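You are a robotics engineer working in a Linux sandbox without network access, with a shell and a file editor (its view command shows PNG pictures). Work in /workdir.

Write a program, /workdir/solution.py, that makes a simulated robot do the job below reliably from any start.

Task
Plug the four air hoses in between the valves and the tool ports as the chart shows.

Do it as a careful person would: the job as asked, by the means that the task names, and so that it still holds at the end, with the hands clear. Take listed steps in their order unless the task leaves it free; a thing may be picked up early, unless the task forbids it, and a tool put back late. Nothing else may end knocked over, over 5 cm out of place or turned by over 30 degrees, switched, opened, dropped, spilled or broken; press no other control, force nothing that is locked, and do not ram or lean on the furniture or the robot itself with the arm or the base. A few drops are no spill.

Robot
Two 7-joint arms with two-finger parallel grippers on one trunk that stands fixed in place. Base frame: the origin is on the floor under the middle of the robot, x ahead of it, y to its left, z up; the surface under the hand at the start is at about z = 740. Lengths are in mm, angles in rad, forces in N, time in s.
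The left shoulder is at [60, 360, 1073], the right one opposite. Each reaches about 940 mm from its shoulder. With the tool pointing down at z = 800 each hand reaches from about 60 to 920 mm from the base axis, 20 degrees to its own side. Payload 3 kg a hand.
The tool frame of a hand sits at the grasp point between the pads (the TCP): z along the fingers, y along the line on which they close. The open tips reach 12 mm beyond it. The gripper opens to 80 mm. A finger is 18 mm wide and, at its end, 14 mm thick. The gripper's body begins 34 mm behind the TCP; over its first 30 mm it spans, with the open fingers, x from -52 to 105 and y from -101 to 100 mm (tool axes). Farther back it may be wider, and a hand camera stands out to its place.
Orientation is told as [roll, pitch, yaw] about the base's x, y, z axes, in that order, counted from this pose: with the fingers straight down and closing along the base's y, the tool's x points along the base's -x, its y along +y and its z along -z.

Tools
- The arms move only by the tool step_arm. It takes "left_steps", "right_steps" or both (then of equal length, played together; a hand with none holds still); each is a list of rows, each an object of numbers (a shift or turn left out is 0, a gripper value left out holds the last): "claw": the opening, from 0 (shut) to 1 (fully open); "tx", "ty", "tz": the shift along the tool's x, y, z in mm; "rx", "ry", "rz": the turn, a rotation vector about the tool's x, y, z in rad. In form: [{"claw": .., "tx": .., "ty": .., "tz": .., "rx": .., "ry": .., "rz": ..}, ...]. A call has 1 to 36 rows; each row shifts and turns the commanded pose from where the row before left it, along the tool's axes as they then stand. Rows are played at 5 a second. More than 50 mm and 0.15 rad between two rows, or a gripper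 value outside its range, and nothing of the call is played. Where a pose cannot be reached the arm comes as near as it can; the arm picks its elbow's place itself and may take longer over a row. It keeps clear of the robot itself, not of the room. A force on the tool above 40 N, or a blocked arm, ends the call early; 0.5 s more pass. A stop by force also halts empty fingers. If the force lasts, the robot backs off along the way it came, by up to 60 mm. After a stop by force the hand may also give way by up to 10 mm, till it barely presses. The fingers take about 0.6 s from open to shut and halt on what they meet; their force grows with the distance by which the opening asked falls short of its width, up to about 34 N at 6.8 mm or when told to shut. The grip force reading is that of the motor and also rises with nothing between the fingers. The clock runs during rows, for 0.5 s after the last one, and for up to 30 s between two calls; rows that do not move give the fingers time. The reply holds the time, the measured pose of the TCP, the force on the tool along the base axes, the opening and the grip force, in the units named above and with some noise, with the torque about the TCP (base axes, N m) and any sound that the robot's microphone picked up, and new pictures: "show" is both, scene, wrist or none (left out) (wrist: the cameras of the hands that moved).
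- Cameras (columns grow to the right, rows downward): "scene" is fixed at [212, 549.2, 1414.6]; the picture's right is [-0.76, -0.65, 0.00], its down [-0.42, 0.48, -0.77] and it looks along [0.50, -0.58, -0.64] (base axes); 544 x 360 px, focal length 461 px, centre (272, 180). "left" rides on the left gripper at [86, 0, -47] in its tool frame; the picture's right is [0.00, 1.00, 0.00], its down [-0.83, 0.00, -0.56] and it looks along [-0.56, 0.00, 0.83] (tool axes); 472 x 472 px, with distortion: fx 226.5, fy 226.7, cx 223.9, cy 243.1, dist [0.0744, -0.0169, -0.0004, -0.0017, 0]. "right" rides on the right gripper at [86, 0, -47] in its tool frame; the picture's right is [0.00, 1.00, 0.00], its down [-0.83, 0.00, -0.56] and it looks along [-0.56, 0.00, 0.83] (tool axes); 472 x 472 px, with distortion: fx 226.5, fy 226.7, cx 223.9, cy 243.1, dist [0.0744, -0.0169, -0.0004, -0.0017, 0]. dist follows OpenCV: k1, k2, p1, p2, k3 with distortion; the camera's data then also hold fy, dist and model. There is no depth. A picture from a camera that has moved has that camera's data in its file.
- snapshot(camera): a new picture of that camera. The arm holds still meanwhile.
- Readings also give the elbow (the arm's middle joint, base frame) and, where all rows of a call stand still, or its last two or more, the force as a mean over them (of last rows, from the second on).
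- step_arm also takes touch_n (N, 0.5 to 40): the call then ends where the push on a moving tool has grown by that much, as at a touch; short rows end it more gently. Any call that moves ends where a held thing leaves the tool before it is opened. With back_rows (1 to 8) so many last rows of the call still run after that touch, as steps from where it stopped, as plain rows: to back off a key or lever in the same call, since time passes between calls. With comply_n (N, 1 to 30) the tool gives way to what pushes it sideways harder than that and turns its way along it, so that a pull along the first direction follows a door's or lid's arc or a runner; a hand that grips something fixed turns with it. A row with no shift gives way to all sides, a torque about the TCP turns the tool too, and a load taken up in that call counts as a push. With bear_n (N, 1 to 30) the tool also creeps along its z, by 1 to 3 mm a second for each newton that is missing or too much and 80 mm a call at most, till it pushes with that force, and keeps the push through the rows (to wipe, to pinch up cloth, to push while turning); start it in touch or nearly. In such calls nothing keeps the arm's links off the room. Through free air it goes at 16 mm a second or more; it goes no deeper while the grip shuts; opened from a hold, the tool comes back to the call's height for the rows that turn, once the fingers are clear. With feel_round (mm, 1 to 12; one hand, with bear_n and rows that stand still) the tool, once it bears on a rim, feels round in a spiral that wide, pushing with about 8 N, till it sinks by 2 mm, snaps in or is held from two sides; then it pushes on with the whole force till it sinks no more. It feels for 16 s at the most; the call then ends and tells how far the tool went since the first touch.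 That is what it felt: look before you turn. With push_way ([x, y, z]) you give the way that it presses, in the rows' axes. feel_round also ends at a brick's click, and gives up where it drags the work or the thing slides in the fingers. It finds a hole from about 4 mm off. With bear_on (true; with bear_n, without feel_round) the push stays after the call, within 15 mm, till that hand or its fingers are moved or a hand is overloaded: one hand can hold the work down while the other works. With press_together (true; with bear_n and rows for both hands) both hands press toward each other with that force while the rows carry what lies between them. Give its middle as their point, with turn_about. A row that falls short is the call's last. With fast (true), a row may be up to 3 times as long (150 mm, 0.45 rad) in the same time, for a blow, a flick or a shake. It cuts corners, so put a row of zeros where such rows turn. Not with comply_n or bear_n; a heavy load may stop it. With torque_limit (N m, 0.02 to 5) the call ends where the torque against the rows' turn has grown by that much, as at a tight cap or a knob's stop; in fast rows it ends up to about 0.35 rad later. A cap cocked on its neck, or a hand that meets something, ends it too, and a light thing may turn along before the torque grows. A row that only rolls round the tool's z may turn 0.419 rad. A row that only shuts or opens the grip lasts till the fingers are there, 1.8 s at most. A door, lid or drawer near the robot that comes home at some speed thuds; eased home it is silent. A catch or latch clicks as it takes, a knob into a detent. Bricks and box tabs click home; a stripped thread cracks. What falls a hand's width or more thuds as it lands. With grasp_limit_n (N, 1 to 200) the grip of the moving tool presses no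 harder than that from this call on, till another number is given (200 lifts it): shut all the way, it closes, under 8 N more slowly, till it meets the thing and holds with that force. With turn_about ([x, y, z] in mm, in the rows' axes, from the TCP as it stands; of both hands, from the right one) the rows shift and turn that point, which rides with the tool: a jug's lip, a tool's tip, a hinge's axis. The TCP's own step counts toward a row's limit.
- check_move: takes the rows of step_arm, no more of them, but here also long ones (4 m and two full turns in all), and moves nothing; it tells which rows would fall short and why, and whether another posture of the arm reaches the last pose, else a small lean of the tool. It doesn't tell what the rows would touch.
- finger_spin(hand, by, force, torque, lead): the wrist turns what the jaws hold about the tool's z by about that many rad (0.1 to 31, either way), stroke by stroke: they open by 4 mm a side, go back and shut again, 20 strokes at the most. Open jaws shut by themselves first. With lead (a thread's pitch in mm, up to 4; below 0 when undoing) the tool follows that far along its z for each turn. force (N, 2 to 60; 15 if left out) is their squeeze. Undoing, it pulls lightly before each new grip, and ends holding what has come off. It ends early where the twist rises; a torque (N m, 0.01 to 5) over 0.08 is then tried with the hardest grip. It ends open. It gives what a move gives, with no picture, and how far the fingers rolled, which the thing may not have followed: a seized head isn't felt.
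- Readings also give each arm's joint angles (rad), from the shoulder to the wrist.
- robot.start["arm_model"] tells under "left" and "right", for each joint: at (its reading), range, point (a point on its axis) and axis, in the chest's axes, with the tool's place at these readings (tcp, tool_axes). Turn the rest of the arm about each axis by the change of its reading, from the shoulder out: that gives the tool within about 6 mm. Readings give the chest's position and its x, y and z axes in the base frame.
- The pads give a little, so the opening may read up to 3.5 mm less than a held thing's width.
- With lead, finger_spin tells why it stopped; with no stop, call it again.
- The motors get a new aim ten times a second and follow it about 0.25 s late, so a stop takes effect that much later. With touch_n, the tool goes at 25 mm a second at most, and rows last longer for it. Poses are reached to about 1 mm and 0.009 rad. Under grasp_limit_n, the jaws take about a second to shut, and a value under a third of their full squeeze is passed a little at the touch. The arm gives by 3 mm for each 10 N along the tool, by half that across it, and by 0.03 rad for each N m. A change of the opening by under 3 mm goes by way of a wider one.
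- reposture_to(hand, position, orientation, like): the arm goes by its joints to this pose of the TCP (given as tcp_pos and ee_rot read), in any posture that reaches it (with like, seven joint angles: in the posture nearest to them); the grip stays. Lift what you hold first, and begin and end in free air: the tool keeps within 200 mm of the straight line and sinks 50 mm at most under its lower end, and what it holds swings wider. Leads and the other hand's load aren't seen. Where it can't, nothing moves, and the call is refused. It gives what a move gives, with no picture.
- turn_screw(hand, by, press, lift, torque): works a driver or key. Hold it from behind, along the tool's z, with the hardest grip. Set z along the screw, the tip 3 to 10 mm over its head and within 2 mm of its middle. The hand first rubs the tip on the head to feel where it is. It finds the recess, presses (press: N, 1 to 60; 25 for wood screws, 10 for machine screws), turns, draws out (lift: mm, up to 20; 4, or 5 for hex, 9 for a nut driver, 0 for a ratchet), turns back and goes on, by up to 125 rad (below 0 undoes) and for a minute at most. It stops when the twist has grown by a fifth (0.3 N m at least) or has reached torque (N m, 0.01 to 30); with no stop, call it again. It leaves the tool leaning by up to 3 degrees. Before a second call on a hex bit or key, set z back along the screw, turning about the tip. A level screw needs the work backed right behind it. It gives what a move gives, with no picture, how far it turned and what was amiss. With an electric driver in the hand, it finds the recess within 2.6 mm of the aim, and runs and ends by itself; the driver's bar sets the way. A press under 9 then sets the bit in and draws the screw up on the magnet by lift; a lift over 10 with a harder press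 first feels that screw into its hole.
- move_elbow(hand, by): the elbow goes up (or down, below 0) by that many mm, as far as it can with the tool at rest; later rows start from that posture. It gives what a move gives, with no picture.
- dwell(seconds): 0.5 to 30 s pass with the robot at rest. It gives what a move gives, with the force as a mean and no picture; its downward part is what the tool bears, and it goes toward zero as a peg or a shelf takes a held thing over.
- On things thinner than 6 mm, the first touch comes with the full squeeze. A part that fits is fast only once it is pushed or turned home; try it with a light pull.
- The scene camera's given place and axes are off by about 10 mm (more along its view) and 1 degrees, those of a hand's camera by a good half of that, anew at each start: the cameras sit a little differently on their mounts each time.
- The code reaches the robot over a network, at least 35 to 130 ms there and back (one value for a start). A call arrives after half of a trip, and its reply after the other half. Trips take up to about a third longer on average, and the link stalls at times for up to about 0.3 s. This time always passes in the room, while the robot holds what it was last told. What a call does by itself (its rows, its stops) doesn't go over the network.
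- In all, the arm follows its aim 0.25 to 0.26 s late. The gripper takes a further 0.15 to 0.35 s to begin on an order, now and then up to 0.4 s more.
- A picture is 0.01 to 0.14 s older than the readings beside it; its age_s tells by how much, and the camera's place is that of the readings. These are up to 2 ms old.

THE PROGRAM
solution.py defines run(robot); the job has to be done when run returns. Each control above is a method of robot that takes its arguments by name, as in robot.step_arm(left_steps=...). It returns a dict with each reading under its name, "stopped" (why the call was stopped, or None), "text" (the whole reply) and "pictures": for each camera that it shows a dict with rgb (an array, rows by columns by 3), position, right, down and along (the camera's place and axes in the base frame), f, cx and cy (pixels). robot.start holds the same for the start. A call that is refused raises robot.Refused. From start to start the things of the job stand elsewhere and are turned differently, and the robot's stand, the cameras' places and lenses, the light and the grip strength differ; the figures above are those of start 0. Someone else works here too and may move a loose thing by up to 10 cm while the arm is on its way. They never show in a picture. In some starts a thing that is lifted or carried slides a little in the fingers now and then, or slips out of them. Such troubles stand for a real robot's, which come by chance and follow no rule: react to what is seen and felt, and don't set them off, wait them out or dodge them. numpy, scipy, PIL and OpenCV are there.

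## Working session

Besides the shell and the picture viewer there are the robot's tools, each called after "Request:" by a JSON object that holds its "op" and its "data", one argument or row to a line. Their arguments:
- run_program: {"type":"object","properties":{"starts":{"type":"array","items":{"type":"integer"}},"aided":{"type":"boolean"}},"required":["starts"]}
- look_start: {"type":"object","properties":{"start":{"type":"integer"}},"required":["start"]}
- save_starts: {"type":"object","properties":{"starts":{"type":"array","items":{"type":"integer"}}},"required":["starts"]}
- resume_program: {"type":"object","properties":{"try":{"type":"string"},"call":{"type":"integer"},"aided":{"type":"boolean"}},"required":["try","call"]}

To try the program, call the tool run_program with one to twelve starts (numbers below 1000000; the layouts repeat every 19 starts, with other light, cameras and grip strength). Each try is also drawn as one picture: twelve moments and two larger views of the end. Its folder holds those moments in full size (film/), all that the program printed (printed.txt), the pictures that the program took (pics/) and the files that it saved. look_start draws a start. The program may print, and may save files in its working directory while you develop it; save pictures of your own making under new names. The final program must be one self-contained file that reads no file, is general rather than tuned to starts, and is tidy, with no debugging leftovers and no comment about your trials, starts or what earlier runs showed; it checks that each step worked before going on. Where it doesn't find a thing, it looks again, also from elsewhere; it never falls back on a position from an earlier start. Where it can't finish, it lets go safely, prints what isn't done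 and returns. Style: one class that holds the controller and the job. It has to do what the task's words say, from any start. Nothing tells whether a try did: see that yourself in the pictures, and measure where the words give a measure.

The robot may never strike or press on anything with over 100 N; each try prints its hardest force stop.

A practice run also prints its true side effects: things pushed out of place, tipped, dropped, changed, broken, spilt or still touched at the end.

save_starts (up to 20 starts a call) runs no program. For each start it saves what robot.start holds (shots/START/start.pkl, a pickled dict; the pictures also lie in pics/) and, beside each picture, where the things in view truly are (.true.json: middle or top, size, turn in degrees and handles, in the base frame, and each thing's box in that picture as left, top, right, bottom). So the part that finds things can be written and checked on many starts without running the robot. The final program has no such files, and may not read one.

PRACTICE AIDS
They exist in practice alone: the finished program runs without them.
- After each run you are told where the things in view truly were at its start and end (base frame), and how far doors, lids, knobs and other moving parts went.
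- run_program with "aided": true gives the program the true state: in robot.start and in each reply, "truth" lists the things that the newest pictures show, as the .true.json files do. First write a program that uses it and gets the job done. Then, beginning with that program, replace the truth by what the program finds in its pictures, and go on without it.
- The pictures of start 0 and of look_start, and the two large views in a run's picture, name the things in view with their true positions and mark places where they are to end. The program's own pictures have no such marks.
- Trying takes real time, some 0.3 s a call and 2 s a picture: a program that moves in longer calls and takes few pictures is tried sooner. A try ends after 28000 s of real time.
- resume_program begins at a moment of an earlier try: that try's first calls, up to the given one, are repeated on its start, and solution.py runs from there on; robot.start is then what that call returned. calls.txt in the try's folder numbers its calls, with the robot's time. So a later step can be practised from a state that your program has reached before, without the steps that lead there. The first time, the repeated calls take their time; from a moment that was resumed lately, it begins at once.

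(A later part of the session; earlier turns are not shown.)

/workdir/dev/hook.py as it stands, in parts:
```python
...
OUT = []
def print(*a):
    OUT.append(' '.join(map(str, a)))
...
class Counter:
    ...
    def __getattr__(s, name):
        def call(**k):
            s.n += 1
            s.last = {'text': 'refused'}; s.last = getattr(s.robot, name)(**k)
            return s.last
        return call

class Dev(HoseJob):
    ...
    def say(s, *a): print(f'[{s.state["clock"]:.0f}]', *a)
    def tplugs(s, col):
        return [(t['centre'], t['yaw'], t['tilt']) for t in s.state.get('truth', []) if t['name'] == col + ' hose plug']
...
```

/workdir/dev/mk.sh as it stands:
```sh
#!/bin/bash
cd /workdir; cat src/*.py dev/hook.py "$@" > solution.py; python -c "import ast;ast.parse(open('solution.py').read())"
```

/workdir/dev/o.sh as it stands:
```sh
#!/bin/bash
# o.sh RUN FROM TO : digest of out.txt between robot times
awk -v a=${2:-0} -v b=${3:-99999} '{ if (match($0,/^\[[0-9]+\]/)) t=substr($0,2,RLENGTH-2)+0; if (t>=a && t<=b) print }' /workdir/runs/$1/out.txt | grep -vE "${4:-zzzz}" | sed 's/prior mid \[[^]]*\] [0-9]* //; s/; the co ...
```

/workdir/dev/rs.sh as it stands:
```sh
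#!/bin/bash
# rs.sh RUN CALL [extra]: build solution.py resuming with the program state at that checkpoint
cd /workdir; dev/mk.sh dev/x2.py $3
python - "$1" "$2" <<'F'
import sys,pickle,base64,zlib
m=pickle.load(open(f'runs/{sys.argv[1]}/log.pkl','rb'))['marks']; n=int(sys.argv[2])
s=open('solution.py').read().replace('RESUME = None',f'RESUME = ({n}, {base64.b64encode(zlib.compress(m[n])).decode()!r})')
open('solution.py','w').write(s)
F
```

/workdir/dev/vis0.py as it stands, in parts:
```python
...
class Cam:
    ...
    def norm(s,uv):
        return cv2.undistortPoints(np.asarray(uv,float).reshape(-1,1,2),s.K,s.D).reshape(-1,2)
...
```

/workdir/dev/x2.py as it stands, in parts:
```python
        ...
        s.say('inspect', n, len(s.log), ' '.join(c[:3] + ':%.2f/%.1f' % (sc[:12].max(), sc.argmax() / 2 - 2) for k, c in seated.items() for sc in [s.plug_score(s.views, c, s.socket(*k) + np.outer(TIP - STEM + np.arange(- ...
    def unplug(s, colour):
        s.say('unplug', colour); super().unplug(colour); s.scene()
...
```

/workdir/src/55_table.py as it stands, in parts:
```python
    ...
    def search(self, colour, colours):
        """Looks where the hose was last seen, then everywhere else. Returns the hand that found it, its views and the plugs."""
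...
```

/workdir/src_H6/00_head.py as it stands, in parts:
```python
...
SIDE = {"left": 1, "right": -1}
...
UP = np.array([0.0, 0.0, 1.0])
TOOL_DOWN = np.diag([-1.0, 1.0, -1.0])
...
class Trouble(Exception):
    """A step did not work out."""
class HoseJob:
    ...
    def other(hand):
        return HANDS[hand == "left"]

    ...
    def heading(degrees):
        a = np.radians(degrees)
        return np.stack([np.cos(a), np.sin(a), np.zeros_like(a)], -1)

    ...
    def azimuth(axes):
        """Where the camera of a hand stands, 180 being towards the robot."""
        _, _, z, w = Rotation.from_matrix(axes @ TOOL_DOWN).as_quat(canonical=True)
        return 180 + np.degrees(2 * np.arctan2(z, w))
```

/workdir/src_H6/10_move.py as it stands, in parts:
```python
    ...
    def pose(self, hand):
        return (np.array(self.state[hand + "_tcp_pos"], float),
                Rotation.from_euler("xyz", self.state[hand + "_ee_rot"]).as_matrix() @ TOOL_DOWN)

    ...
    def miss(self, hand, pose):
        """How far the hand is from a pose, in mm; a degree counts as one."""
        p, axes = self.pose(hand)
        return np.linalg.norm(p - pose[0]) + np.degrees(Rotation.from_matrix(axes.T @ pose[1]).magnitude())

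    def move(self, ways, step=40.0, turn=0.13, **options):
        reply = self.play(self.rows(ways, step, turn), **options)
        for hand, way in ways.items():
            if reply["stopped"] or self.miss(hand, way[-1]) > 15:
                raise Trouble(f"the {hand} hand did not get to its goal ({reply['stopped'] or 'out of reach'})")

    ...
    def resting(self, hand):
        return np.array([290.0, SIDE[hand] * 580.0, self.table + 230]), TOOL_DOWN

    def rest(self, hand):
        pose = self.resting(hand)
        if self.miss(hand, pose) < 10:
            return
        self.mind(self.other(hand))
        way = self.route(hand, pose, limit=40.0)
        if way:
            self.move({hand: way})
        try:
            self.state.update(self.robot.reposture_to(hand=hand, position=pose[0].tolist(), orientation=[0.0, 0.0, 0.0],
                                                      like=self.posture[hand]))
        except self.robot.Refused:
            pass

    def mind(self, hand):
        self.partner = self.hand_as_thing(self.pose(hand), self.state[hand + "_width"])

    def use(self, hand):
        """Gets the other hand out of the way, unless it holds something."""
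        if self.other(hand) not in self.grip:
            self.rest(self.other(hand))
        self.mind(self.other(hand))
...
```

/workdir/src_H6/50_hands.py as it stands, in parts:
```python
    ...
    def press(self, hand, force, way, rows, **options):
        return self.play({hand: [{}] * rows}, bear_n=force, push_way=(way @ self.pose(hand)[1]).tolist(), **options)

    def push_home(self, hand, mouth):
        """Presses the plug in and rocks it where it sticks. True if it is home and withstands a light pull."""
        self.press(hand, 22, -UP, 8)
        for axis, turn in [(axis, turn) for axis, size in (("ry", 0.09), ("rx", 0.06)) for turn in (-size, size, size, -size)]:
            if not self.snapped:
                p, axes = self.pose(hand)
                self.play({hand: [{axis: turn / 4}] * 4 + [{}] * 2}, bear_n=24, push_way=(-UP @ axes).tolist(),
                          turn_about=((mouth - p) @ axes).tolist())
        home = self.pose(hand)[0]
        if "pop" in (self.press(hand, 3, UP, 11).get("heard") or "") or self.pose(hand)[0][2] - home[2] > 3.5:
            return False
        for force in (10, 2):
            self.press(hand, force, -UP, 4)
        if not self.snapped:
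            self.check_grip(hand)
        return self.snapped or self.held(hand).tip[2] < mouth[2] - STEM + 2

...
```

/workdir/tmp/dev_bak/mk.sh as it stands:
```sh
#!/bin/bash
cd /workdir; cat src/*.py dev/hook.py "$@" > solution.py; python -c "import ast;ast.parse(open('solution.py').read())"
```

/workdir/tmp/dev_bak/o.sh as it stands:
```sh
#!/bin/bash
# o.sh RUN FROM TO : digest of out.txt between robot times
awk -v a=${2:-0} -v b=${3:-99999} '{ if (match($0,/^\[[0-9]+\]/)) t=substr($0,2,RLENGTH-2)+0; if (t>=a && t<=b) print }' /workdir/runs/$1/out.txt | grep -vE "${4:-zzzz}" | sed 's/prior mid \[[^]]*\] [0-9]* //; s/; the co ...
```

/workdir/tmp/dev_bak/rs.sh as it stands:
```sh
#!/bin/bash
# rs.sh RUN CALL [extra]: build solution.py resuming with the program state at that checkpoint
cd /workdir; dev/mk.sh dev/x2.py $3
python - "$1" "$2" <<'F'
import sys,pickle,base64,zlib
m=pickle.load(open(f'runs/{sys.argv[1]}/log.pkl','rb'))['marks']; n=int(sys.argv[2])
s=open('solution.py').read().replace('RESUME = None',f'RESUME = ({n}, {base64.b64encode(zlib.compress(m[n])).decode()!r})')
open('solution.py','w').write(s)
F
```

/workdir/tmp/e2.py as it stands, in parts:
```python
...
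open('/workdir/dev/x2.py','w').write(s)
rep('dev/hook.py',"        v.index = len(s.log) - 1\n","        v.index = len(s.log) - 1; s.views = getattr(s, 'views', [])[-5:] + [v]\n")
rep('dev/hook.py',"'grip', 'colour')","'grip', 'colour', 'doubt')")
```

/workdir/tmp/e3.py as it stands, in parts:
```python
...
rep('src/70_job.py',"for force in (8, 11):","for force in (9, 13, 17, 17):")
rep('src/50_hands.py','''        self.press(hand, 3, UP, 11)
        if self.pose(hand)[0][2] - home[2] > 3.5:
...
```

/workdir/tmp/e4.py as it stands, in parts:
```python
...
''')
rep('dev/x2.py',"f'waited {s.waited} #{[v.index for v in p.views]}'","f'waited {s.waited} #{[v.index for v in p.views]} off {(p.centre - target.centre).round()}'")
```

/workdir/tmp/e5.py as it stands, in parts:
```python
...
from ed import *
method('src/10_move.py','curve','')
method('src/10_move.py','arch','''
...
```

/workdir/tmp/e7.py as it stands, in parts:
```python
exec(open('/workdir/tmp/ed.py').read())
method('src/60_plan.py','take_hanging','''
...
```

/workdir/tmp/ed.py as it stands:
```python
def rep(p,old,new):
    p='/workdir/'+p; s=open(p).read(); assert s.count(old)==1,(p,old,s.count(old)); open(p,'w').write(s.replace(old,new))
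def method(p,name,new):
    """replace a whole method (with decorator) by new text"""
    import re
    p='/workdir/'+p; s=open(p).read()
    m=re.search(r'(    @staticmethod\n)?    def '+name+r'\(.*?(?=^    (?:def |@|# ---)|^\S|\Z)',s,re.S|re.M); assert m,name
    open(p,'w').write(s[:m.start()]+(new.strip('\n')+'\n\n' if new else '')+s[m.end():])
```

```bash
cd /workdir && cat > tmp/t21.py <<'E'
import glob,re,numpy as np
R=[]
for d in sorted(glob.glob('/workdir/runs/04[05]_*')+glob.glob('/workdir/runs/039_*')):
    cur={}
    for l in open(d+'/out.txt'):
        m=re.search(r"'bear_n': (\d+)\} \[(.*?)\] F \[(.*?)\] (\w*)",l)
        if m: cur[int(m.group(1))]=(np.array(m.group(2).split(),float),np.array(m.group(3).split(','),float),m.group(4))
        m=re.search(r"SEATED (.*) (True|False) \[([\d.]+)",l)
        if m:
            a=cur.get(24,cur.get(22))
            R.append((float(m.group(3)),cur[3][0][2]-a[0][2],cur[10][0][2]-a[0][2],cur[3][1][2],np.hypot(*a[1][:2]),24 in cur,m.group(2)=='True',d[14:],m.group(1))); cur={}
for z in sorted({r[0] for r in R}):
    A=np.array([r[1:7] for r in R if r[0]==z],float); print(z,len(A),'mean',A.mean(0).round(2),'min',A.min(0).round(1),'max',A.max(0).round(1))
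print(np.histogram([r[2] for r in R if r[0]==796],bins=np.arange(-1,2.6,.25)))
for r in R:
    if r[0]>796: print(np.round(r[:5],1),r[5:])
E
python tmp/t21.py
```

```text
796.0 201 mean [ 0.67  0.09 -3.09  5.95  0.02  1.  ] min [ 0.  -0.4 -5.3  1.3  0.   1. ] max [ 2.2  0.5  0.  10.4  1.   1. ]
797.0 18 mean [ 0.64  0.4  -3.36  7.2   0.11  1.  ] min [-0.1 -0.2 -4.8  2.7  0.   1. ] max [ 2.1  1.3 -1.9 12.1  1.   1. ]
798.0 1 mean [ 1.8   1.6  -0.9   6.94  0.    1.  ] min [ 1.8  1.6 -0.9  6.9  0.   1. ] max [ 1.8  1.6 -0.9  6.9  0.   1. ]
(array([  0,   0,   4,  21, 155,  20,   1,   0,   0,   0,   0,   0,   0,
         0]), array([-1.  , -0.75, -0.5 , -0.25,  0.  ,  0.25,  0.5 ,  0.75,  1.  ,
        1.25,  1.5 ,  1.75,  2.  ,  2.25,  2.5 ]))
[ 7.97e+02 -1.00e-01 -2.00e-01 -3.80e+00  1.21e+01] (False, True, '039_start13', "('valve', 2)")
[797.    0.    0.   -3.7   7.3] (False, True, '039_start17', "('port', 1)")
[ 7.97e+02  3.00e-01  2.00e-01 -1.90e+00  8.00e+00] (False, True, '039_start17', "('port', 0)")
[ 7.97e+02  4.00e-01  1.00e-01 -4.80e+00  9.30e+00] (False, True, '040_start18', "('valve', 2)")
[ 7.97e+02  2.00e-01  1.00e-01 -3.60e+00  9.10e+00] (False, True, '040_start19', "('port', 1)")
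[ 7.97e+02  8.00e-01  6.00e-01 -2.80e+00  7.40e+00] (False, True, '040_start24', "('port', 1)")
[797.    1.2   0.9  -4.    5.5] (False, True, '040_start30', "('valve', 3)")
[ 7.97e+02  0.00e+00 -1.00e-01 -4.20e+00  3.30e+00] (False, True, '040_start30', "('valve', 2)")
[ 7.97e+02  1.00e-01  0.00e+00 -2.70e+00  3.20e+00] (True, True, '040_start35', "('port', 2)")
[797.    1.1   0.9  -1.9   6.7] (False, True, '040_start4', "('port', 3)")
[798.    1.8   1.6  -0.9   6.9] (False, True, '045_start100', "('valve', 2)")
[797.    2.1   1.3  -2.3   6.8] (False, True, '045_start100', "('port', 3)")
[797.    1.4   0.9  -3.5   2.7] (False, True, '045_start101', "('valve', 1)")
[ 7.97e+02  0.00e+00 -1.00e-01 -2.80e+00  5.60e+00] (False, True, '045_start102', "('valve', 2)")
[ 7.97e+02 -1.00e-01 -2.00e-01 -4.60e+00  6.70e+00] (False, True, '045_start103', "('valve', 2)")
[797.    1.8   1.   -2.6   6.5] (False, True, '045_start104', "('valve', 3)")
[ 7.97e+02  3.00e-01  2.00e-01 -4.10e+00  1.05e+01] (False, True, '045_start106', "('valve', 2)")
[ 7.97e+02  9.00e-01  6.00e-01 -3.50e+00  6.70e+00] (False, True, '045_start111', "('valve', 3)")
[797.    1.2   1.   -3.6  12. ] (True, True, '045_start111', "('port', 0)")
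```

```bash
cd /workdir && grep "== yellow" runs/045_start100/out.txt; cat > dev/x5.py <<'E'

def ph(s, hand, mouth):
    def tell(tag):
        s.state.update(s.robot.snapshot(camera=hand))
        s.say(tag, s.pose(hand)[0], s.state[hand + '_contact_force'], [(t[0][2], t[2]) for t in s.tplugs(s.colour) if np.linalg.norm(t[0] - mouth) < 30])
    for f, way, n in ((22, -UP, 8), (3, UP, 11), (10, -UP, 4), (10, -UP, 8), (16, -UP, 6), (22, -UP, 6), (28, -UP, 6), (2, -UP, 6), (3, UP, 11), (22, -UP, 8), (2, -UP, 4)):
        r = Dev.press(s, hand, f, way, n); OUT[:] = [l for l in OUT if 'bear_n' not in l]; tell(f'{f * way[2]:.0f} {r.get("heard")}')
    return True
Dev.push_home = ph
_pu = Dev.pick_up
def pu(s, c):
    builtins.print('\n'.join(l for l in OUT if '==' not in l)); raise RuntimeError('done')
Dev.pick_up = pu
E
N=$(grep "== yellow held \['.*', '.*'\]" runs/045_start100/out.txt | tail -1 | awk '{print $NF}'); echo $N; dev/rs.sh 045_start100 $N dev/x5.py
```

```text
[439] == yellow held ['left'] seated 4 call 313
[483] == yellow held ['left', 'right'] seated 4 call 342
[522] == yellow held ['right'] seated 5 call 356
[556] == yellow held [] seated 6 call 376
342
```

Request:
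{"op": "resume_program", "data": {
  "try": "045_start100",
  "call": 342,
  "aided": true
}}

```text
start 100: the program ran to its end; ended at 583 s after 73 calls; force stops 0; side effects: none; picture: runs/046_start100/film.png
truly, at the start (base frame, mm): blue air hose middle [728.0, -342.0, 744.0]; blue hose plug middle [600.0, -331.0, 748.0], turned -63.0 degrees; blue hose plug middle [626.0, -381.0, 748.0], turned -63.0 degrees; red air hose middle [856.0, 361.0, 744.0]; red hose plug middle [734.0, 341.0, 748.0], turned -67.0 degrees; red hose plug middle [755.0, 289.0, 748.0], turned -67.0 degrees; yellow air hose middle [713.0, 179.0, 744.0]; yellow hose plug middle [599.0, 228.0, 748.0], turned -100.0 degrees; yellow hose plug middle [589.0, 173.0, 748.0], turned -100.0 degrees; black air hose middle [833.0, -297.0, 744.0]; black hose plug middle [718.0, -251.0, 748.0], turned -99.0 degrees; black hose plug middle [709.0, -306.0, 748.0], turned -99.0 degrees
truly, at the end (base frame, mm): blue air hose middle [732.0, 7.0, 910.0]; blue hose plug middle [652.0, 40.0, 796.0], turned -57.0 degrees; blue hose plug middle [764.0, -13.0, 796.0], turned -14.0 degrees; red air hose middle [856.0, 361.0, 744.0]; red hose plug middle [755.0, 289.0, 748.0], turned -67.0 degrees; yellow air hose middle [709.0, -126.0, 913.0]; yellow hose plug middle [653.0, -80.0, 796.0], turned -96.0 degrees; yellow hose plug middle [764.0, -164.0, 796.0], turned -86.0 degrees; black air hose middle [716.0, -125.0, 912.0]; black hose plug middle [652.0, -140.0, 796.0], turned -15.0 degrees; black hose plug middle [764.0, -89.0, 796.0], turned -73.0 degrees; hose chart middle [1045.0, -51.0, 873.0], turned -93.0 degrees
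[495] carried left [(('valve', 2), 170), (('port', 3), 280)] gap 61
[495] plug_in left ('valve', 2) 170.0
[496]    held #0 w=15.0 slid -2.0 err along -0.2 across 0.2 tilt 1
[510] -22 snap [645.4 -79.2 810.7] [-4.9, 6.0, 21.6] [(796.0, 2)]
[513] 3 None [645.3 -79.2 811.6] [-1.7, 1.8, -3.7] [(797.0, 2)]
[515] -10 None [645.6 -79.3 811.1] [-3.8, 4.0, 8.1] [(796.0, 2)]
[517] -10 None [645.6 -79.3 811. ] [-3.1, 3.2, 8.5] [(796.0, 2)]
[519] -16 None [645.5 -79.3 811. ] [-4.9, 6.1, 14.4] [(796.0, 2)]
[521] -22 None [645.5 -79.3 810.8] [-6.7, 6.9, 19.8] [(796.0, 2)]
[523] -28 None [645.4 -79.3 810.6] [-8.2, 8.7, 28.5] [(796.0, 2)]
[524] -2 None [645.8 -79.3 810.8] [-4.8, 4.0, 2.6] [(796.0, 2)]
[527] 3 None [645.8 -79.2 810.9] [-1.3, 0.6, -3.9] [(796.0, 2)]
[530] -22 None [645.6 -79.4 810.7] [-8.3, 9.0, 21.0] [(796.0, 2)]
[531] -2 None [645.8 -79.3 810.8] [-4.7, 3.7, 1.4] [(796.0, 2)]
[537] SEATED ('valve', 2) True [796.0]
[546] plug_in right ('port', 3) 280.0
[548]    held #1 w=14.9 slid 0.0 err along 0.1 across -0.1 tilt 1
[557] -22 snap [ 765.5 -171.8  812.9] [-5.6, -1.2, 21.8] [(796.0, 0)]
[560] 3 None [ 765.  -171.4  814.1] [0.5, -0.8, -4.1] [(797.0, 0)]
[562] -10 None [ 765.4 -171.8  813.1] [-4.0, -1.7, 8.7] [(796.0, 0)]
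[564] -10 None [ 765.4 -171.8  813.1] [-4.0, -0.9, 8.9] [(796.0, 0)]
[566] -16 None [ 765.4 -171.9  813.1] [-6.1, -0.8, 15.3] [(796.0, 0)]
[568] -22 None [ 765.6 -171.9  813. ] [-8.3, -1.5, 21.9] [(796.0, 0)]
[570] -28 None [ 765.9 -172.   812.2] [-9.3, -1.9, 27.7] [(796.0, 0)]
[571] -2 None [ 765.7 -171.9  812.3] [-0.8, 0.7, 3.6] [(796.0, 0)]
[574] 3 None [ 765.5 -171.8  812.4] [-0.5, -0.9, -3.8] [(796.0, 0)]
[576] -22 None [ 765.7 -172.1  812.2] [-7.4, -1.6, 22.0] [(796.0, 0)]
[578] -2 None [ 765.7 -171.9  812.3] [-1.7, 0.0, 3.4] [(796.0, 0)]
[582] SEATED ('port', 3) True [796.0]
seated 6 ['                                            ^^^^^^^^^^^^^^^^^^^^^^^^^^\nRuntimeError: done\n', 'real 138 calls 39 checks 3 views 2']
```

```bash
cd /workdir && python - <<'E'
exec(open('/workdir/tmp/ed.py').read())
rep('src/50_hands.py','''        home = self.pose(hand)[0]
        if "pop"''','''        self.press(hand, 2, -UP, 5)
        home = self.pose(hand)[0]
        if "pop"''')
rep('src/50_hands.py','''        for force in (10, 2):
            self.press(hand, force, -UP, 4)
''','''        self.press(hand, 24, -UP, 7)
        self.press(hand, 2, -UP, 4)
''')
E
python dev/lint.py; grep -n -B6 -A8 "SLIP" runs/045_start111/out.txt | grep -v "unreachable [a-z]" | cut -c1-330; grep -n "limit\|stopped" runs/045_start111/out.txt | cut -c1-200
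```

```text
undefined set() set() unused set() set() lines 1383
73-[533] scan left 320 True [43, 44] {} red 638,262,748/213/0.74 607,309,748/213/0.72
74-[533] take left red [611. 312. 755.] az 213 tilt 42 w 36.0 angle 48.0 behind 0 cost 11.0
75-[548] == red held ['left'] seated 6 call 372
76-[579] hanging [ 714.  294. 1140.] waited 5 #[47, 48, 49] off [-49.   5. -18.] [665. 202. 940.] dir 88 20 0.74 [([665.0, 202.0, 941.0], 20)]
77-[579] take right red [659. 192. 955.] az 213 tilt 63 w 36.0 angle 48.0 behind 0 cost 1.3
78-[595] == red held ['left', 'right'] seated 6 call 401
79:[600] SLIP {'left': (array([ 744.1,  259.8, 1085.4]), 14.7, [0.2, -2.3, -0.6]), 'right': (array([ 623. ,  101.2, 1087.5]), 0.1, [-0.4, -0.9, 0.5])} stopped in row 19 (right hand): the held thing left the tool; the commanded pose is now the measured one snap
80-Trouble: the red plug slipped in the right hand
81-[600] RECOVER {'left': 14.7, 'right': 0.1}
82-[605] == red held ['left'] seated 6 call 407
83-[641] hanging [ 714.  294. 1140.] waited 5 #[52, 53, 54] off [-50.   8. -32.] [664. 204. 926.] dir 88 21 0.71 [([664.0, 205.0, 926.0], 21)]
84-[641] take right red [659. 194. 940.] az 213 tilt 63 w 36.0 angle 48.0 behind 0 cost 1.4
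85-[658] == red held ['left', 'right'] seated 6 call 441
86-[668] carried left [(('port', 0), 100), (('valve', 1), 180)] gap 81
87-[668] plug_in left ('port', 0) 100.0
79:[600] SLIP {'left': (array([ 744.1,  259.8, 1085.4]), 14.7, [0.2, -2.3, -0.6]), 'right': (array([ 623. ,  101.2, 1087.5]), 0.1, [-0.4, -0.9, 0.5])} stopped in row 19 (right hand): the held thing le
```

```bash
cd /workdir && awk '{print $4, $5, $6, $7}' runs/045_start111/calls.txt | sort | uniq -c | sort -rn | head; cat runs/045_start111/printed.txt | head; grep -n reposture runs/045_start111/calls.txt | tr '\n' ';'; echo; grep -n "force on the tool\|F \[" runs/045_start111/out.txt | grep -v "bear_n" | cut -c1-200
```

```text
    275 step_arm   
    160 check_move   
     72 snapshot   
     14 reposture_to   
      5 dwell   
seated 8 ['the red plug slipped in the right hand', 'real 797 calls 275 checks 85 views 62']
4:4 5.0 s reposture_to;28:28 28.1 s reposture_to;67:67 71.5 s reposture_to;81:81 87.5 s reposture_to;153:153 202.8 s reposture_to;242:242 339.7 s reposture_to;329:329 490.5 s reposture_to;349:349 523.9 s reposture_to;411:411 615.4 s reposture_to;462:462 703.8 s reposture_to;493:493 736.5 s reposture_to;502:502 747.7 s reposture_to;511:511 762.0 s reposture_to;525:525 777.4 s reposture_to;
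```

```bash
cd /workdir && for r in 045_start111 045_start101 045_start110; do awk '{ if ($4=="reposture_to") printf "%s:%.1f(prev %.1f) ", $1, $2-t, t-tp; tp=t; t=$2 } END {print ""}' runs/$r/calls.txt; done; python - <<'E'
exec(open('/workdir/tmp/ed.py').read())
rep('dev/hook.py',"            return s.last\n","            if 'passed its limit' in str(s.last.get('stopped')) or (name == 'reposture_to' and s.last.get('stopped')): print('A FORCE', name, s.n, s.last['clock'], {a: b for a, b in k.items() if 'steps' not in a}, s.last['stopped'][:80], s.last['left_tcp_pos'], s.last['right_tcp_pos'])\n            return s.last\n")
E
grep -n "take .* angle 90\|take .* angle 75\|take .* angle 105\|angle 270" runs/045_start111/out.txt | grep -v unreach
```

```text
4:1.3(prev 3.4) 28:0.8(prev 4.7) 67:0.8(prev 3.8) 81:1.0(prev 3.8) 153:6.1(prev 4.2) 242:1.6(prev 4.7) 329:4.0(prev 6.7) 349:6.6(prev 4.4) 411:4.6(prev 5.3) 462:2.0(prev 4.6) 493:1.9(prev 0.2) 502:1.2(prev 4.0) 511:5.5(prev 4.3) 525:1.4(prev 3.9) 
4:1.2(prev 3.4) 28:0.8(prev 5.0) 67:0.8(prev 3.4) 81:0.9(prev 3.8) 154:6.5(prev 4.2) 243:1.7(prev 4.6) 331:4.5(prev 6.7) 352:6.6(prev 4.3) 424:1.8(prev 4.5) 444:5.2(prev 6.3) 458:5.9(prev 4.2) 472:1.3(prev 4.5) 
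4:0.9(prev 3.0) 28:0.8(prev 5.0) 67:1.0(prev 3.5) 81:1.0(prev 3.9) 153:5.8(prev 5.0) 311:6.0(prev 5.0) 344:5.8(prev 0.1) 419:2.4(prev 6.5) 538:6.4(prev 4.1) 569:2.2(prev 4.2) 583:1.3(prev 3.7) 
```

View /workdir/runs/045_start111/film.png

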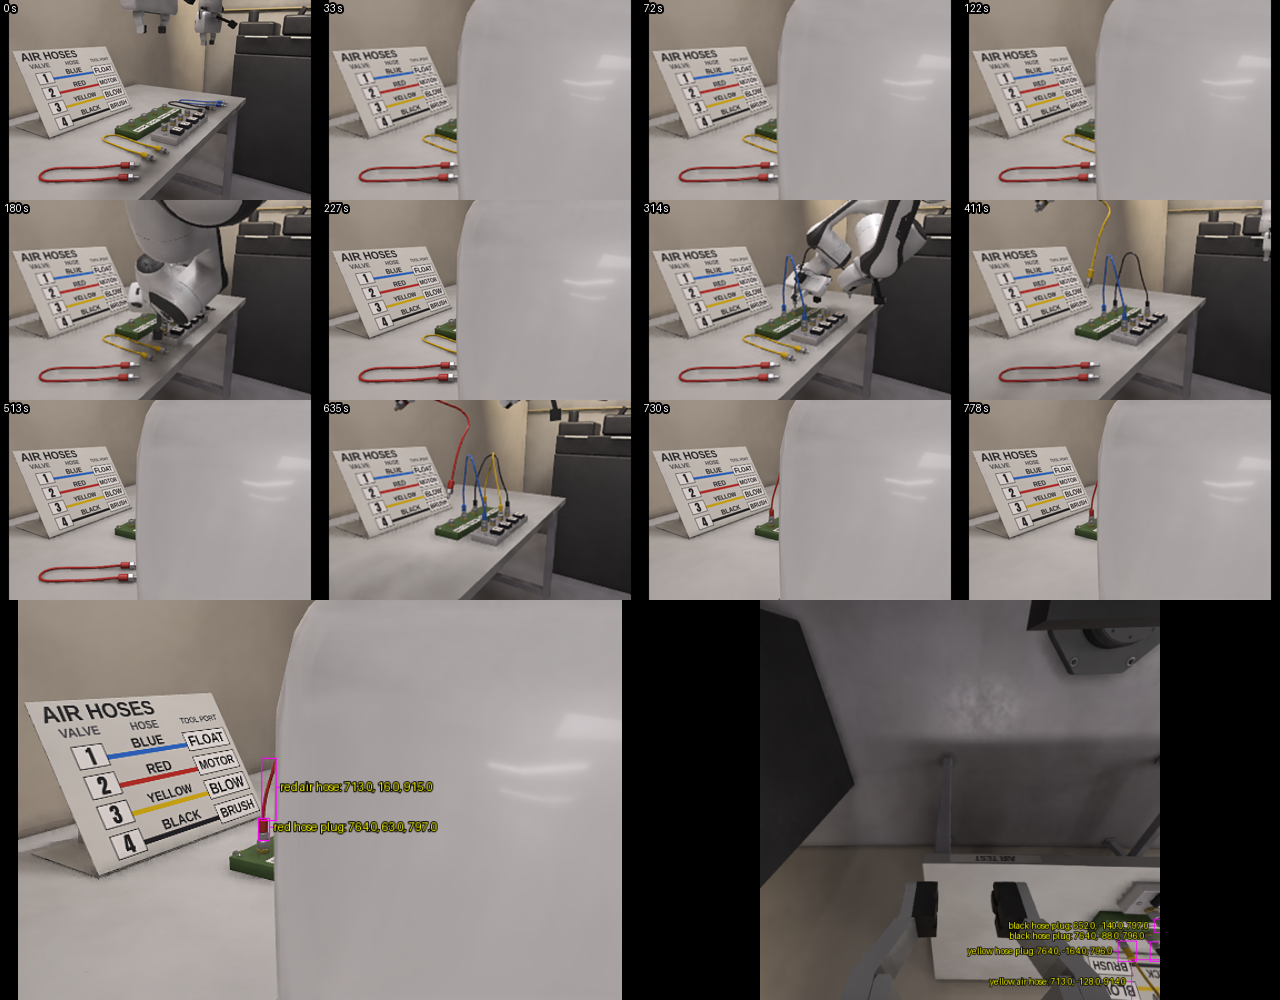

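```bash
cd /workdir && sed -n 480,503p runs/045_start111/calls.txt | tr '\n' ';'; echo; dev/o.sh 045_start111 700 765 "zzz" | cut -c1-260; echo; sed -n 336,346p runs/045_start110/calls.txt | tr '\n' ';'; grep -A8 SLIP runs/045_start110/out.txt | cut -c1-220; for r in runs/04[05]_* runs/039_*; do awk -v r=$r '{ if ($4=="reposture_to" && p!="step_arm") printf "%s %s:%.1f@%s\n", r, $1, $2-t, $2; t=$2; p=$4 }' $r/calls.txt; done
```

```text
480 730.6 s check_move;481 730.8 s check_move;482 731.0 s check_move;483 731.2 s check_move;484 731.4 s check_move;485 731.5 s check_move;486 731.7 s check_move;487 733.9 s check_move;488 734.0 s check_move;489 734.2 s check_move;490 734.3 s check_move;491 734.4 s check_move;492 734.6 s check_move;493 736.5 s reposture_to;494 736.6 s check_move;495 736.8 s check_move;496 741.0 s step_arm;497 742.1 s step_arm;498 742.2 s snapshot;499 742.4 s check_move;500 742.5 s check_move;501 746.5 s step_arm;502 747.7 s reposture_to;503 747.9 s check_move;
[707] plug_in right ('valve', 1) 180
[708] held #57 w=15 slid -1 err along 0.2 across 0.4 tilt 2
[718] right {'bear_n': 5, 'feel_round': 5} [645.7 -19.4 818.2] F [0.3, 0.7, 0.7] sank
[720] right {'bear_n': 22} [645.3 -19.2 812.5] F [-2.8, -4.1, 20.8] snap 
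[723] right {'bear_n': 3} [645.7 -19.6 813.8] F [-1.9, 0.5, -3.4] 
[724] right {'bear_n': 10} [645.3 -19.5 812.4] F [-2.8, -2.4, 9.2] 
[730] SEATED ('valve', 1) True [796]
[730] == red held [] seated 8 call 477
[730] unreachable right: row 11 (row 11: the arm would meet the robot's body; short by 34 mm and 0.052 rad; another posture of the arm reaches the last pose) of 20
[730] unreachable right: row 9 (row 9: the arm would meet the robot's body; short by 39 mm and 0.052 rad; another posture of the arm reaches the last pose) of 19
[730] unreachable right: row 10 (row 10: the arm would meet the robot's body; short by 6 mm and 0 rad; another posture of the arm reaches the last pose) of 20
[730] unreachable right: row 9 (row 9: the arm would meet the robot's body; short by 25 mm and 0.035 rad; another posture of the arm reaches the last pose) of 20
[730] unreachable right: row 9 (row 9: the arm would meet the robot's body; short by 37 mm and 0.035 rad; another posture of the arm reaches the last pose) of 21
[730] unreachable right: row 8 (row 8: the arm would meet the robot's body; short by 12 mm and 0.017 rad; another posture of the arm reaches the last pose) of 21
[730] unreachable right: row 9 (row 9: the arm would meet the robot's body; short by 16 mm and 0.017 rad; another posture of the arm reaches the last pose) of 21
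[730] unreachable right: row 12 (row 12: the arm would meet the robot's body; short by 33 mm and 0.052 rad; another posture of the arm reaches the last pose) of 22
[730] unreachable right: row 9 (row 9: the arm would meet the robot's body; short by 33 mm and 0.035 rad; another posture of the arm reaches the last pose) of 22
[730] unreachable right: row 9 (row 9: the arm would meet the robot's body; short by 39 mm and 0.052 rad; another posture of the arm reaches the last pose) of 21
[730] unreachable right: row 11 (row 11: the arm would meet the robot's body; short by 38 mm and 0.052 rad; another posture of the arm reaches the last pose) of 21
[730] unreachable right: row 9 (row 9: the arm would meet the robot's body; short by 37 mm and 0.035 rad; another posture of the arm reaches the last pose) of 22
[730] unreachable right: row 9 (row 9: the arm would meet the robot's body; short by 25 mm and 0.035 rad; another posture of the arm reaches the last pose) of 22
[730] unreachable right: row 10 (row 10: the arm would meet the robot's body; short by 6 mm and 0 rad; another posture of the arm reaches the last pose) of 21

336 435.9 s check_move;337 436.1 s check_move;338 440.4 s check_move;339 440.5 s check_move;340 440.6 s check_move;341 440.6 s check_move;342 440.7 s check_move;343 440.8 s check_move;344 446.6 s reposture_to;345 446.6 s check_move;346 446.8 s check_move;[251] SLIP {'right': (array([ 727. , -429.8,  862. ]), 0.0, [0.7, -0.7, 0.8])} stopped in row 14 (right hand): the held thing left the tool; the commanded pose is now the measured one snap
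Trouble: the blue plug slipped in the right hand
[251] RECOVER {'left': 26.6, 'right': 0.0}
[256] == blue held [] seated 2 call 200
[262] scan right -320 True [26, 27] {} blue 733,-391,747/168/0.67 721,-435,748/163/0.66
[262] take right blue [ 725. -436.  755.] az 164 tilt 41 w 36.0 angle 48.0 behind 0 cost 0.4 unreachable
[262] take right blue [ 725. -436.  755.] az 164 tilt 41 w 26.0 angle 48.0 behind 0 cost 1.2 unreachable
[262] take right blue [ 737. -392.  755.] az 169 tilt 40 w 36.0 angle 48.0 behind 0 cost 1.5 unreachable
[262] take right blue [ 737. -392.  755.] az 169 tilt 40 w 26.0 angle 48.0 behind 0 cost 2.3 unreachable
runs/040_start20 332:5.7@440.9
runs/040_start21 385:5.7@507.2
runs/040_start30 311:5.6@410.0
runs/040_start4 345:4.3@469.4
runs/045_start106 316:5.5@414.6
runs/045_start110 344:5.8@446.6
runs/045_start111 493:1.9@736.5
runs/039_start16 618:3.6@861.8
```

```bash
cd /workdir && python - <<'E'
exec(open('/workdir/tmp/ed.py').read())
method('src/10_move.py','rest','''
    def rest(self, hand):
        """Takes a hand to its resting place, or else into free air, and from there the arm to its first posture."""
        pose, (p, axes) = self.resting(hand), self.pose(hand)
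        if self.miss(hand, pose) < 10:
            return
        self.mind(self.other(hand))
        stops = [pose[0] + [270, -SIDE[hand] * 130, 100]]
        stops += [np.r_[(p + out * self.heading(self.azimuth(axes)))[:2], self.table + height] for height in (400, 300) for out in (60, 0)]
        for limit, goal in itertools.product((6.0, 40.0), [pose, (stops[0], TOOL_DOWN), *((stop, axes) for stop in stops)]):
            if way := self.route(hand, goal, limit=limit):
                self.move({hand: way})
                break
        try:
            self.state.update(self.robot.reposture_to(hand=hand, position=pose[0].tolist(), orientation=[0.0, 0.0, 0.0],
                                                      like=self.posture[hand]))
        except self.robot.Refused:
            return
        if self.state["stopped"]:
            raise Trouble(f"the {hand} arm was stopped on its way to rest")
''')
rep('dev/x2.py','    def unplug(s, colour):','''    def rest(s, hand):
        s.goals = []; p = s.pose(hand); super().rest(hand)
        if len(s.goals) > 1 or s.miss(hand, s.resting(hand)) > 10: s.say('REST', hand, p[0].round(), round(s.azimuth(p[1])), 'try', len(s.goals), s.goals[-1], 'miss', round(s.miss(hand, s.resting(hand))))
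    def route(s, hand, goal, *a, **k):
        w = super().route(hand, goal, *a, **k); getattr(s, 'goals', []).append((goal[0].round(), bool(w))); return w
    def unplug(s, colour):''')
E
python dev/lint.py; grep "==" runs/045_start106/out.txt | tr '\n' ';'
```

```text
undefined set() set() unused set() set() lines 1389
[74] == red held [] seated 0 call 77;[106] == black held ['right'] seated 0 call 104;[156] == black held ['right', 'left'] seated 0 call 137;[189] == black held ['right'] seated 1 call 152;[225] == black held [] seated 2 call 172;[249] == blue held ['right'] seated 2 call 200;[298] == blue held ['right', 'left'] seated 2 call 233;[306] == blue held ['left'] seated 2 call 239;[331] == blue held ['left', 'right'] seated 2 call 265;[367] == blue held ['right'] seated 3 call 280;[404] == blue held [] seated 4 call 300;[439] == yellow held ['left'] seated 4 call 339;[488] == yellow held ['left', 'right'] seated 4 call 372;[524] == yellow held ['right'] seated 5 call 387;[559] == yellow held [] seated 6 call 408;[593] == red held ['left'] seated 6 call 435;[636] == red held ['left', 'right'] seated 6 call 465;[668] == red held ['right'] seated 7 call 479;[698] == red held [] seated 8 call 499;
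```

```bash
cd /workdir && dev/rs.sh 045_start106 300 && echo ok
```

```text
ok
```

Request:
{"op": "resume_program", "data": {
  "try": "045_start106",
  "call": 300,
  "aided": true
}}

```text
start 106: the program ran to its end; ended at 732 s after 221 calls; force stops 0; side effects: none; picture: runs/047_start106/film.png
truly, at the start (base frame, mm): blue air hose middle [858.0, -337.0, 744.0]; blue hose plug middle [735.0, -360.0, 748.0], turned -66.0 degrees; blue hose plug middle [758.0, -411.0, 748.0], turned -66.0 degrees; red air hose middle [751.0, 288.0, 744.0]; red hose plug middle [654.0, 365.0, 748.0], turned -115.0 degrees; red hose plug middle [630.0, 315.0, 748.0], turned -116.0 degrees; yellow air hose middle [759.0, 213.0, 747.0]; yellow hose plug middle [644.0, 173.0, 748.0], turned -59.0 degrees; yellow hose plug middle [660.0, 139.0, 748.0], turned -65.0 degrees; black air hose middle [712.0, -391.0, 751.0]; black hose plug middle [624.0, -306.0, 749.0], turned -120.0 degrees; black hose plug middle [594.0, -355.0, 749.0], turned -121.0 degrees
truly, at the end (base frame, mm): blue air hose middle [712.0, 19.0, 910.0]; blue hose plug middle [764.0, -12.0, 796.0], turned -68.0 degrees; blue hose plug middle [652.0, 40.0, 796.0], turned -123.0 degrees; red air hose middle [710.0, 18.0, 914.0]; red hose plug middle [764.0, 64.0, 796.0], turned -171.0 degrees; red hose plug middle [652.0, -20.0, 796.0], turned 174.0 degrees; yellow air hose middle [713.0, -122.0, 913.0]; yellow hose plug middle [652.0, -80.0, 796.0], turned -97.0 degrees; yellow hose plug middle [764.0, -164.0, 796.0], turned -81.0 degrees; black air hose middle [716.0, -114.0, 904.0]; black hose plug middle [764.0, -88.0, 796.0], turned -54.0 degrees; black hose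 plug middle [653.0, -140.0, 796.0], turned -10.0 degrees
seated 8 ['real 346 calls 121 checks 31 views 24']
```

```bash
cd /workdir && grep "REST\|bear_n': \(22\|3\|24\)\|inspect" runs/047_start106/out.txt | cut -c1-150; dev/mk.sh dev/x2.py; rm -rf src_H6; cp -r src src_H6
```

```text
[498]     left {'bear_n': 22} [645.6 -79.  811.6] F [-3.2, 4.5, 20.5] snap 
[502]     left {'bear_n': 3} [646.  -79.1 811.8] F [-0.7, -0.5, -4.6]  
[504]     left {'bear_n': 24} [645.7 -79.1 811.5] F [-6.4, 5.8, 22.5]  
[534]     right {'bear_n': 22} [ 764.9 -171.3  812.7] F [-6.8, 0.1, 23.2] snap 
[538]     right {'bear_n': 3} [ 764.7 -171.1  812.8] F [-0.4, -0.5, -4.1]  
[540]     right {'bear_n': 24} [ 765.  -171.2  812.7] F [-8.0, -2.0, 23.7]  
[643]     left {'bear_n': 22} [763.1  71.  811.5] F [-8.4, 2.3, 23.5] snap 
[648]     left {'bear_n': 3} [763.1  70.8 811.6] F [-0.2, -0.6, -3.6]  
[650]     left {'bear_n': 24} [763.2  70.9 811.5] F [-11.4, 3.9, 24.0]  
[678]     right {'bear_n': 22} [644.9 -19.9 812.6] F [-1.6, -2.7, 20.6] snap 
[682]     right {'bear_n': 3} [645.3 -19.8 812.9] F [-0.7, 0.7, -4.2]  
[684]     right {'bear_n': 24} [645.  -20.  812.5] F [-5.4, -3.2, 22.1]  
[726] inspect 20 24 bla:0.44/0.0 bla:0.31/0.0 blu:0.54/0.0 blu:0.45/0.0 yel:0.29/1.0 yel:0.46/-0.5 red:0.47/0.0 red:0.43/0.0
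```

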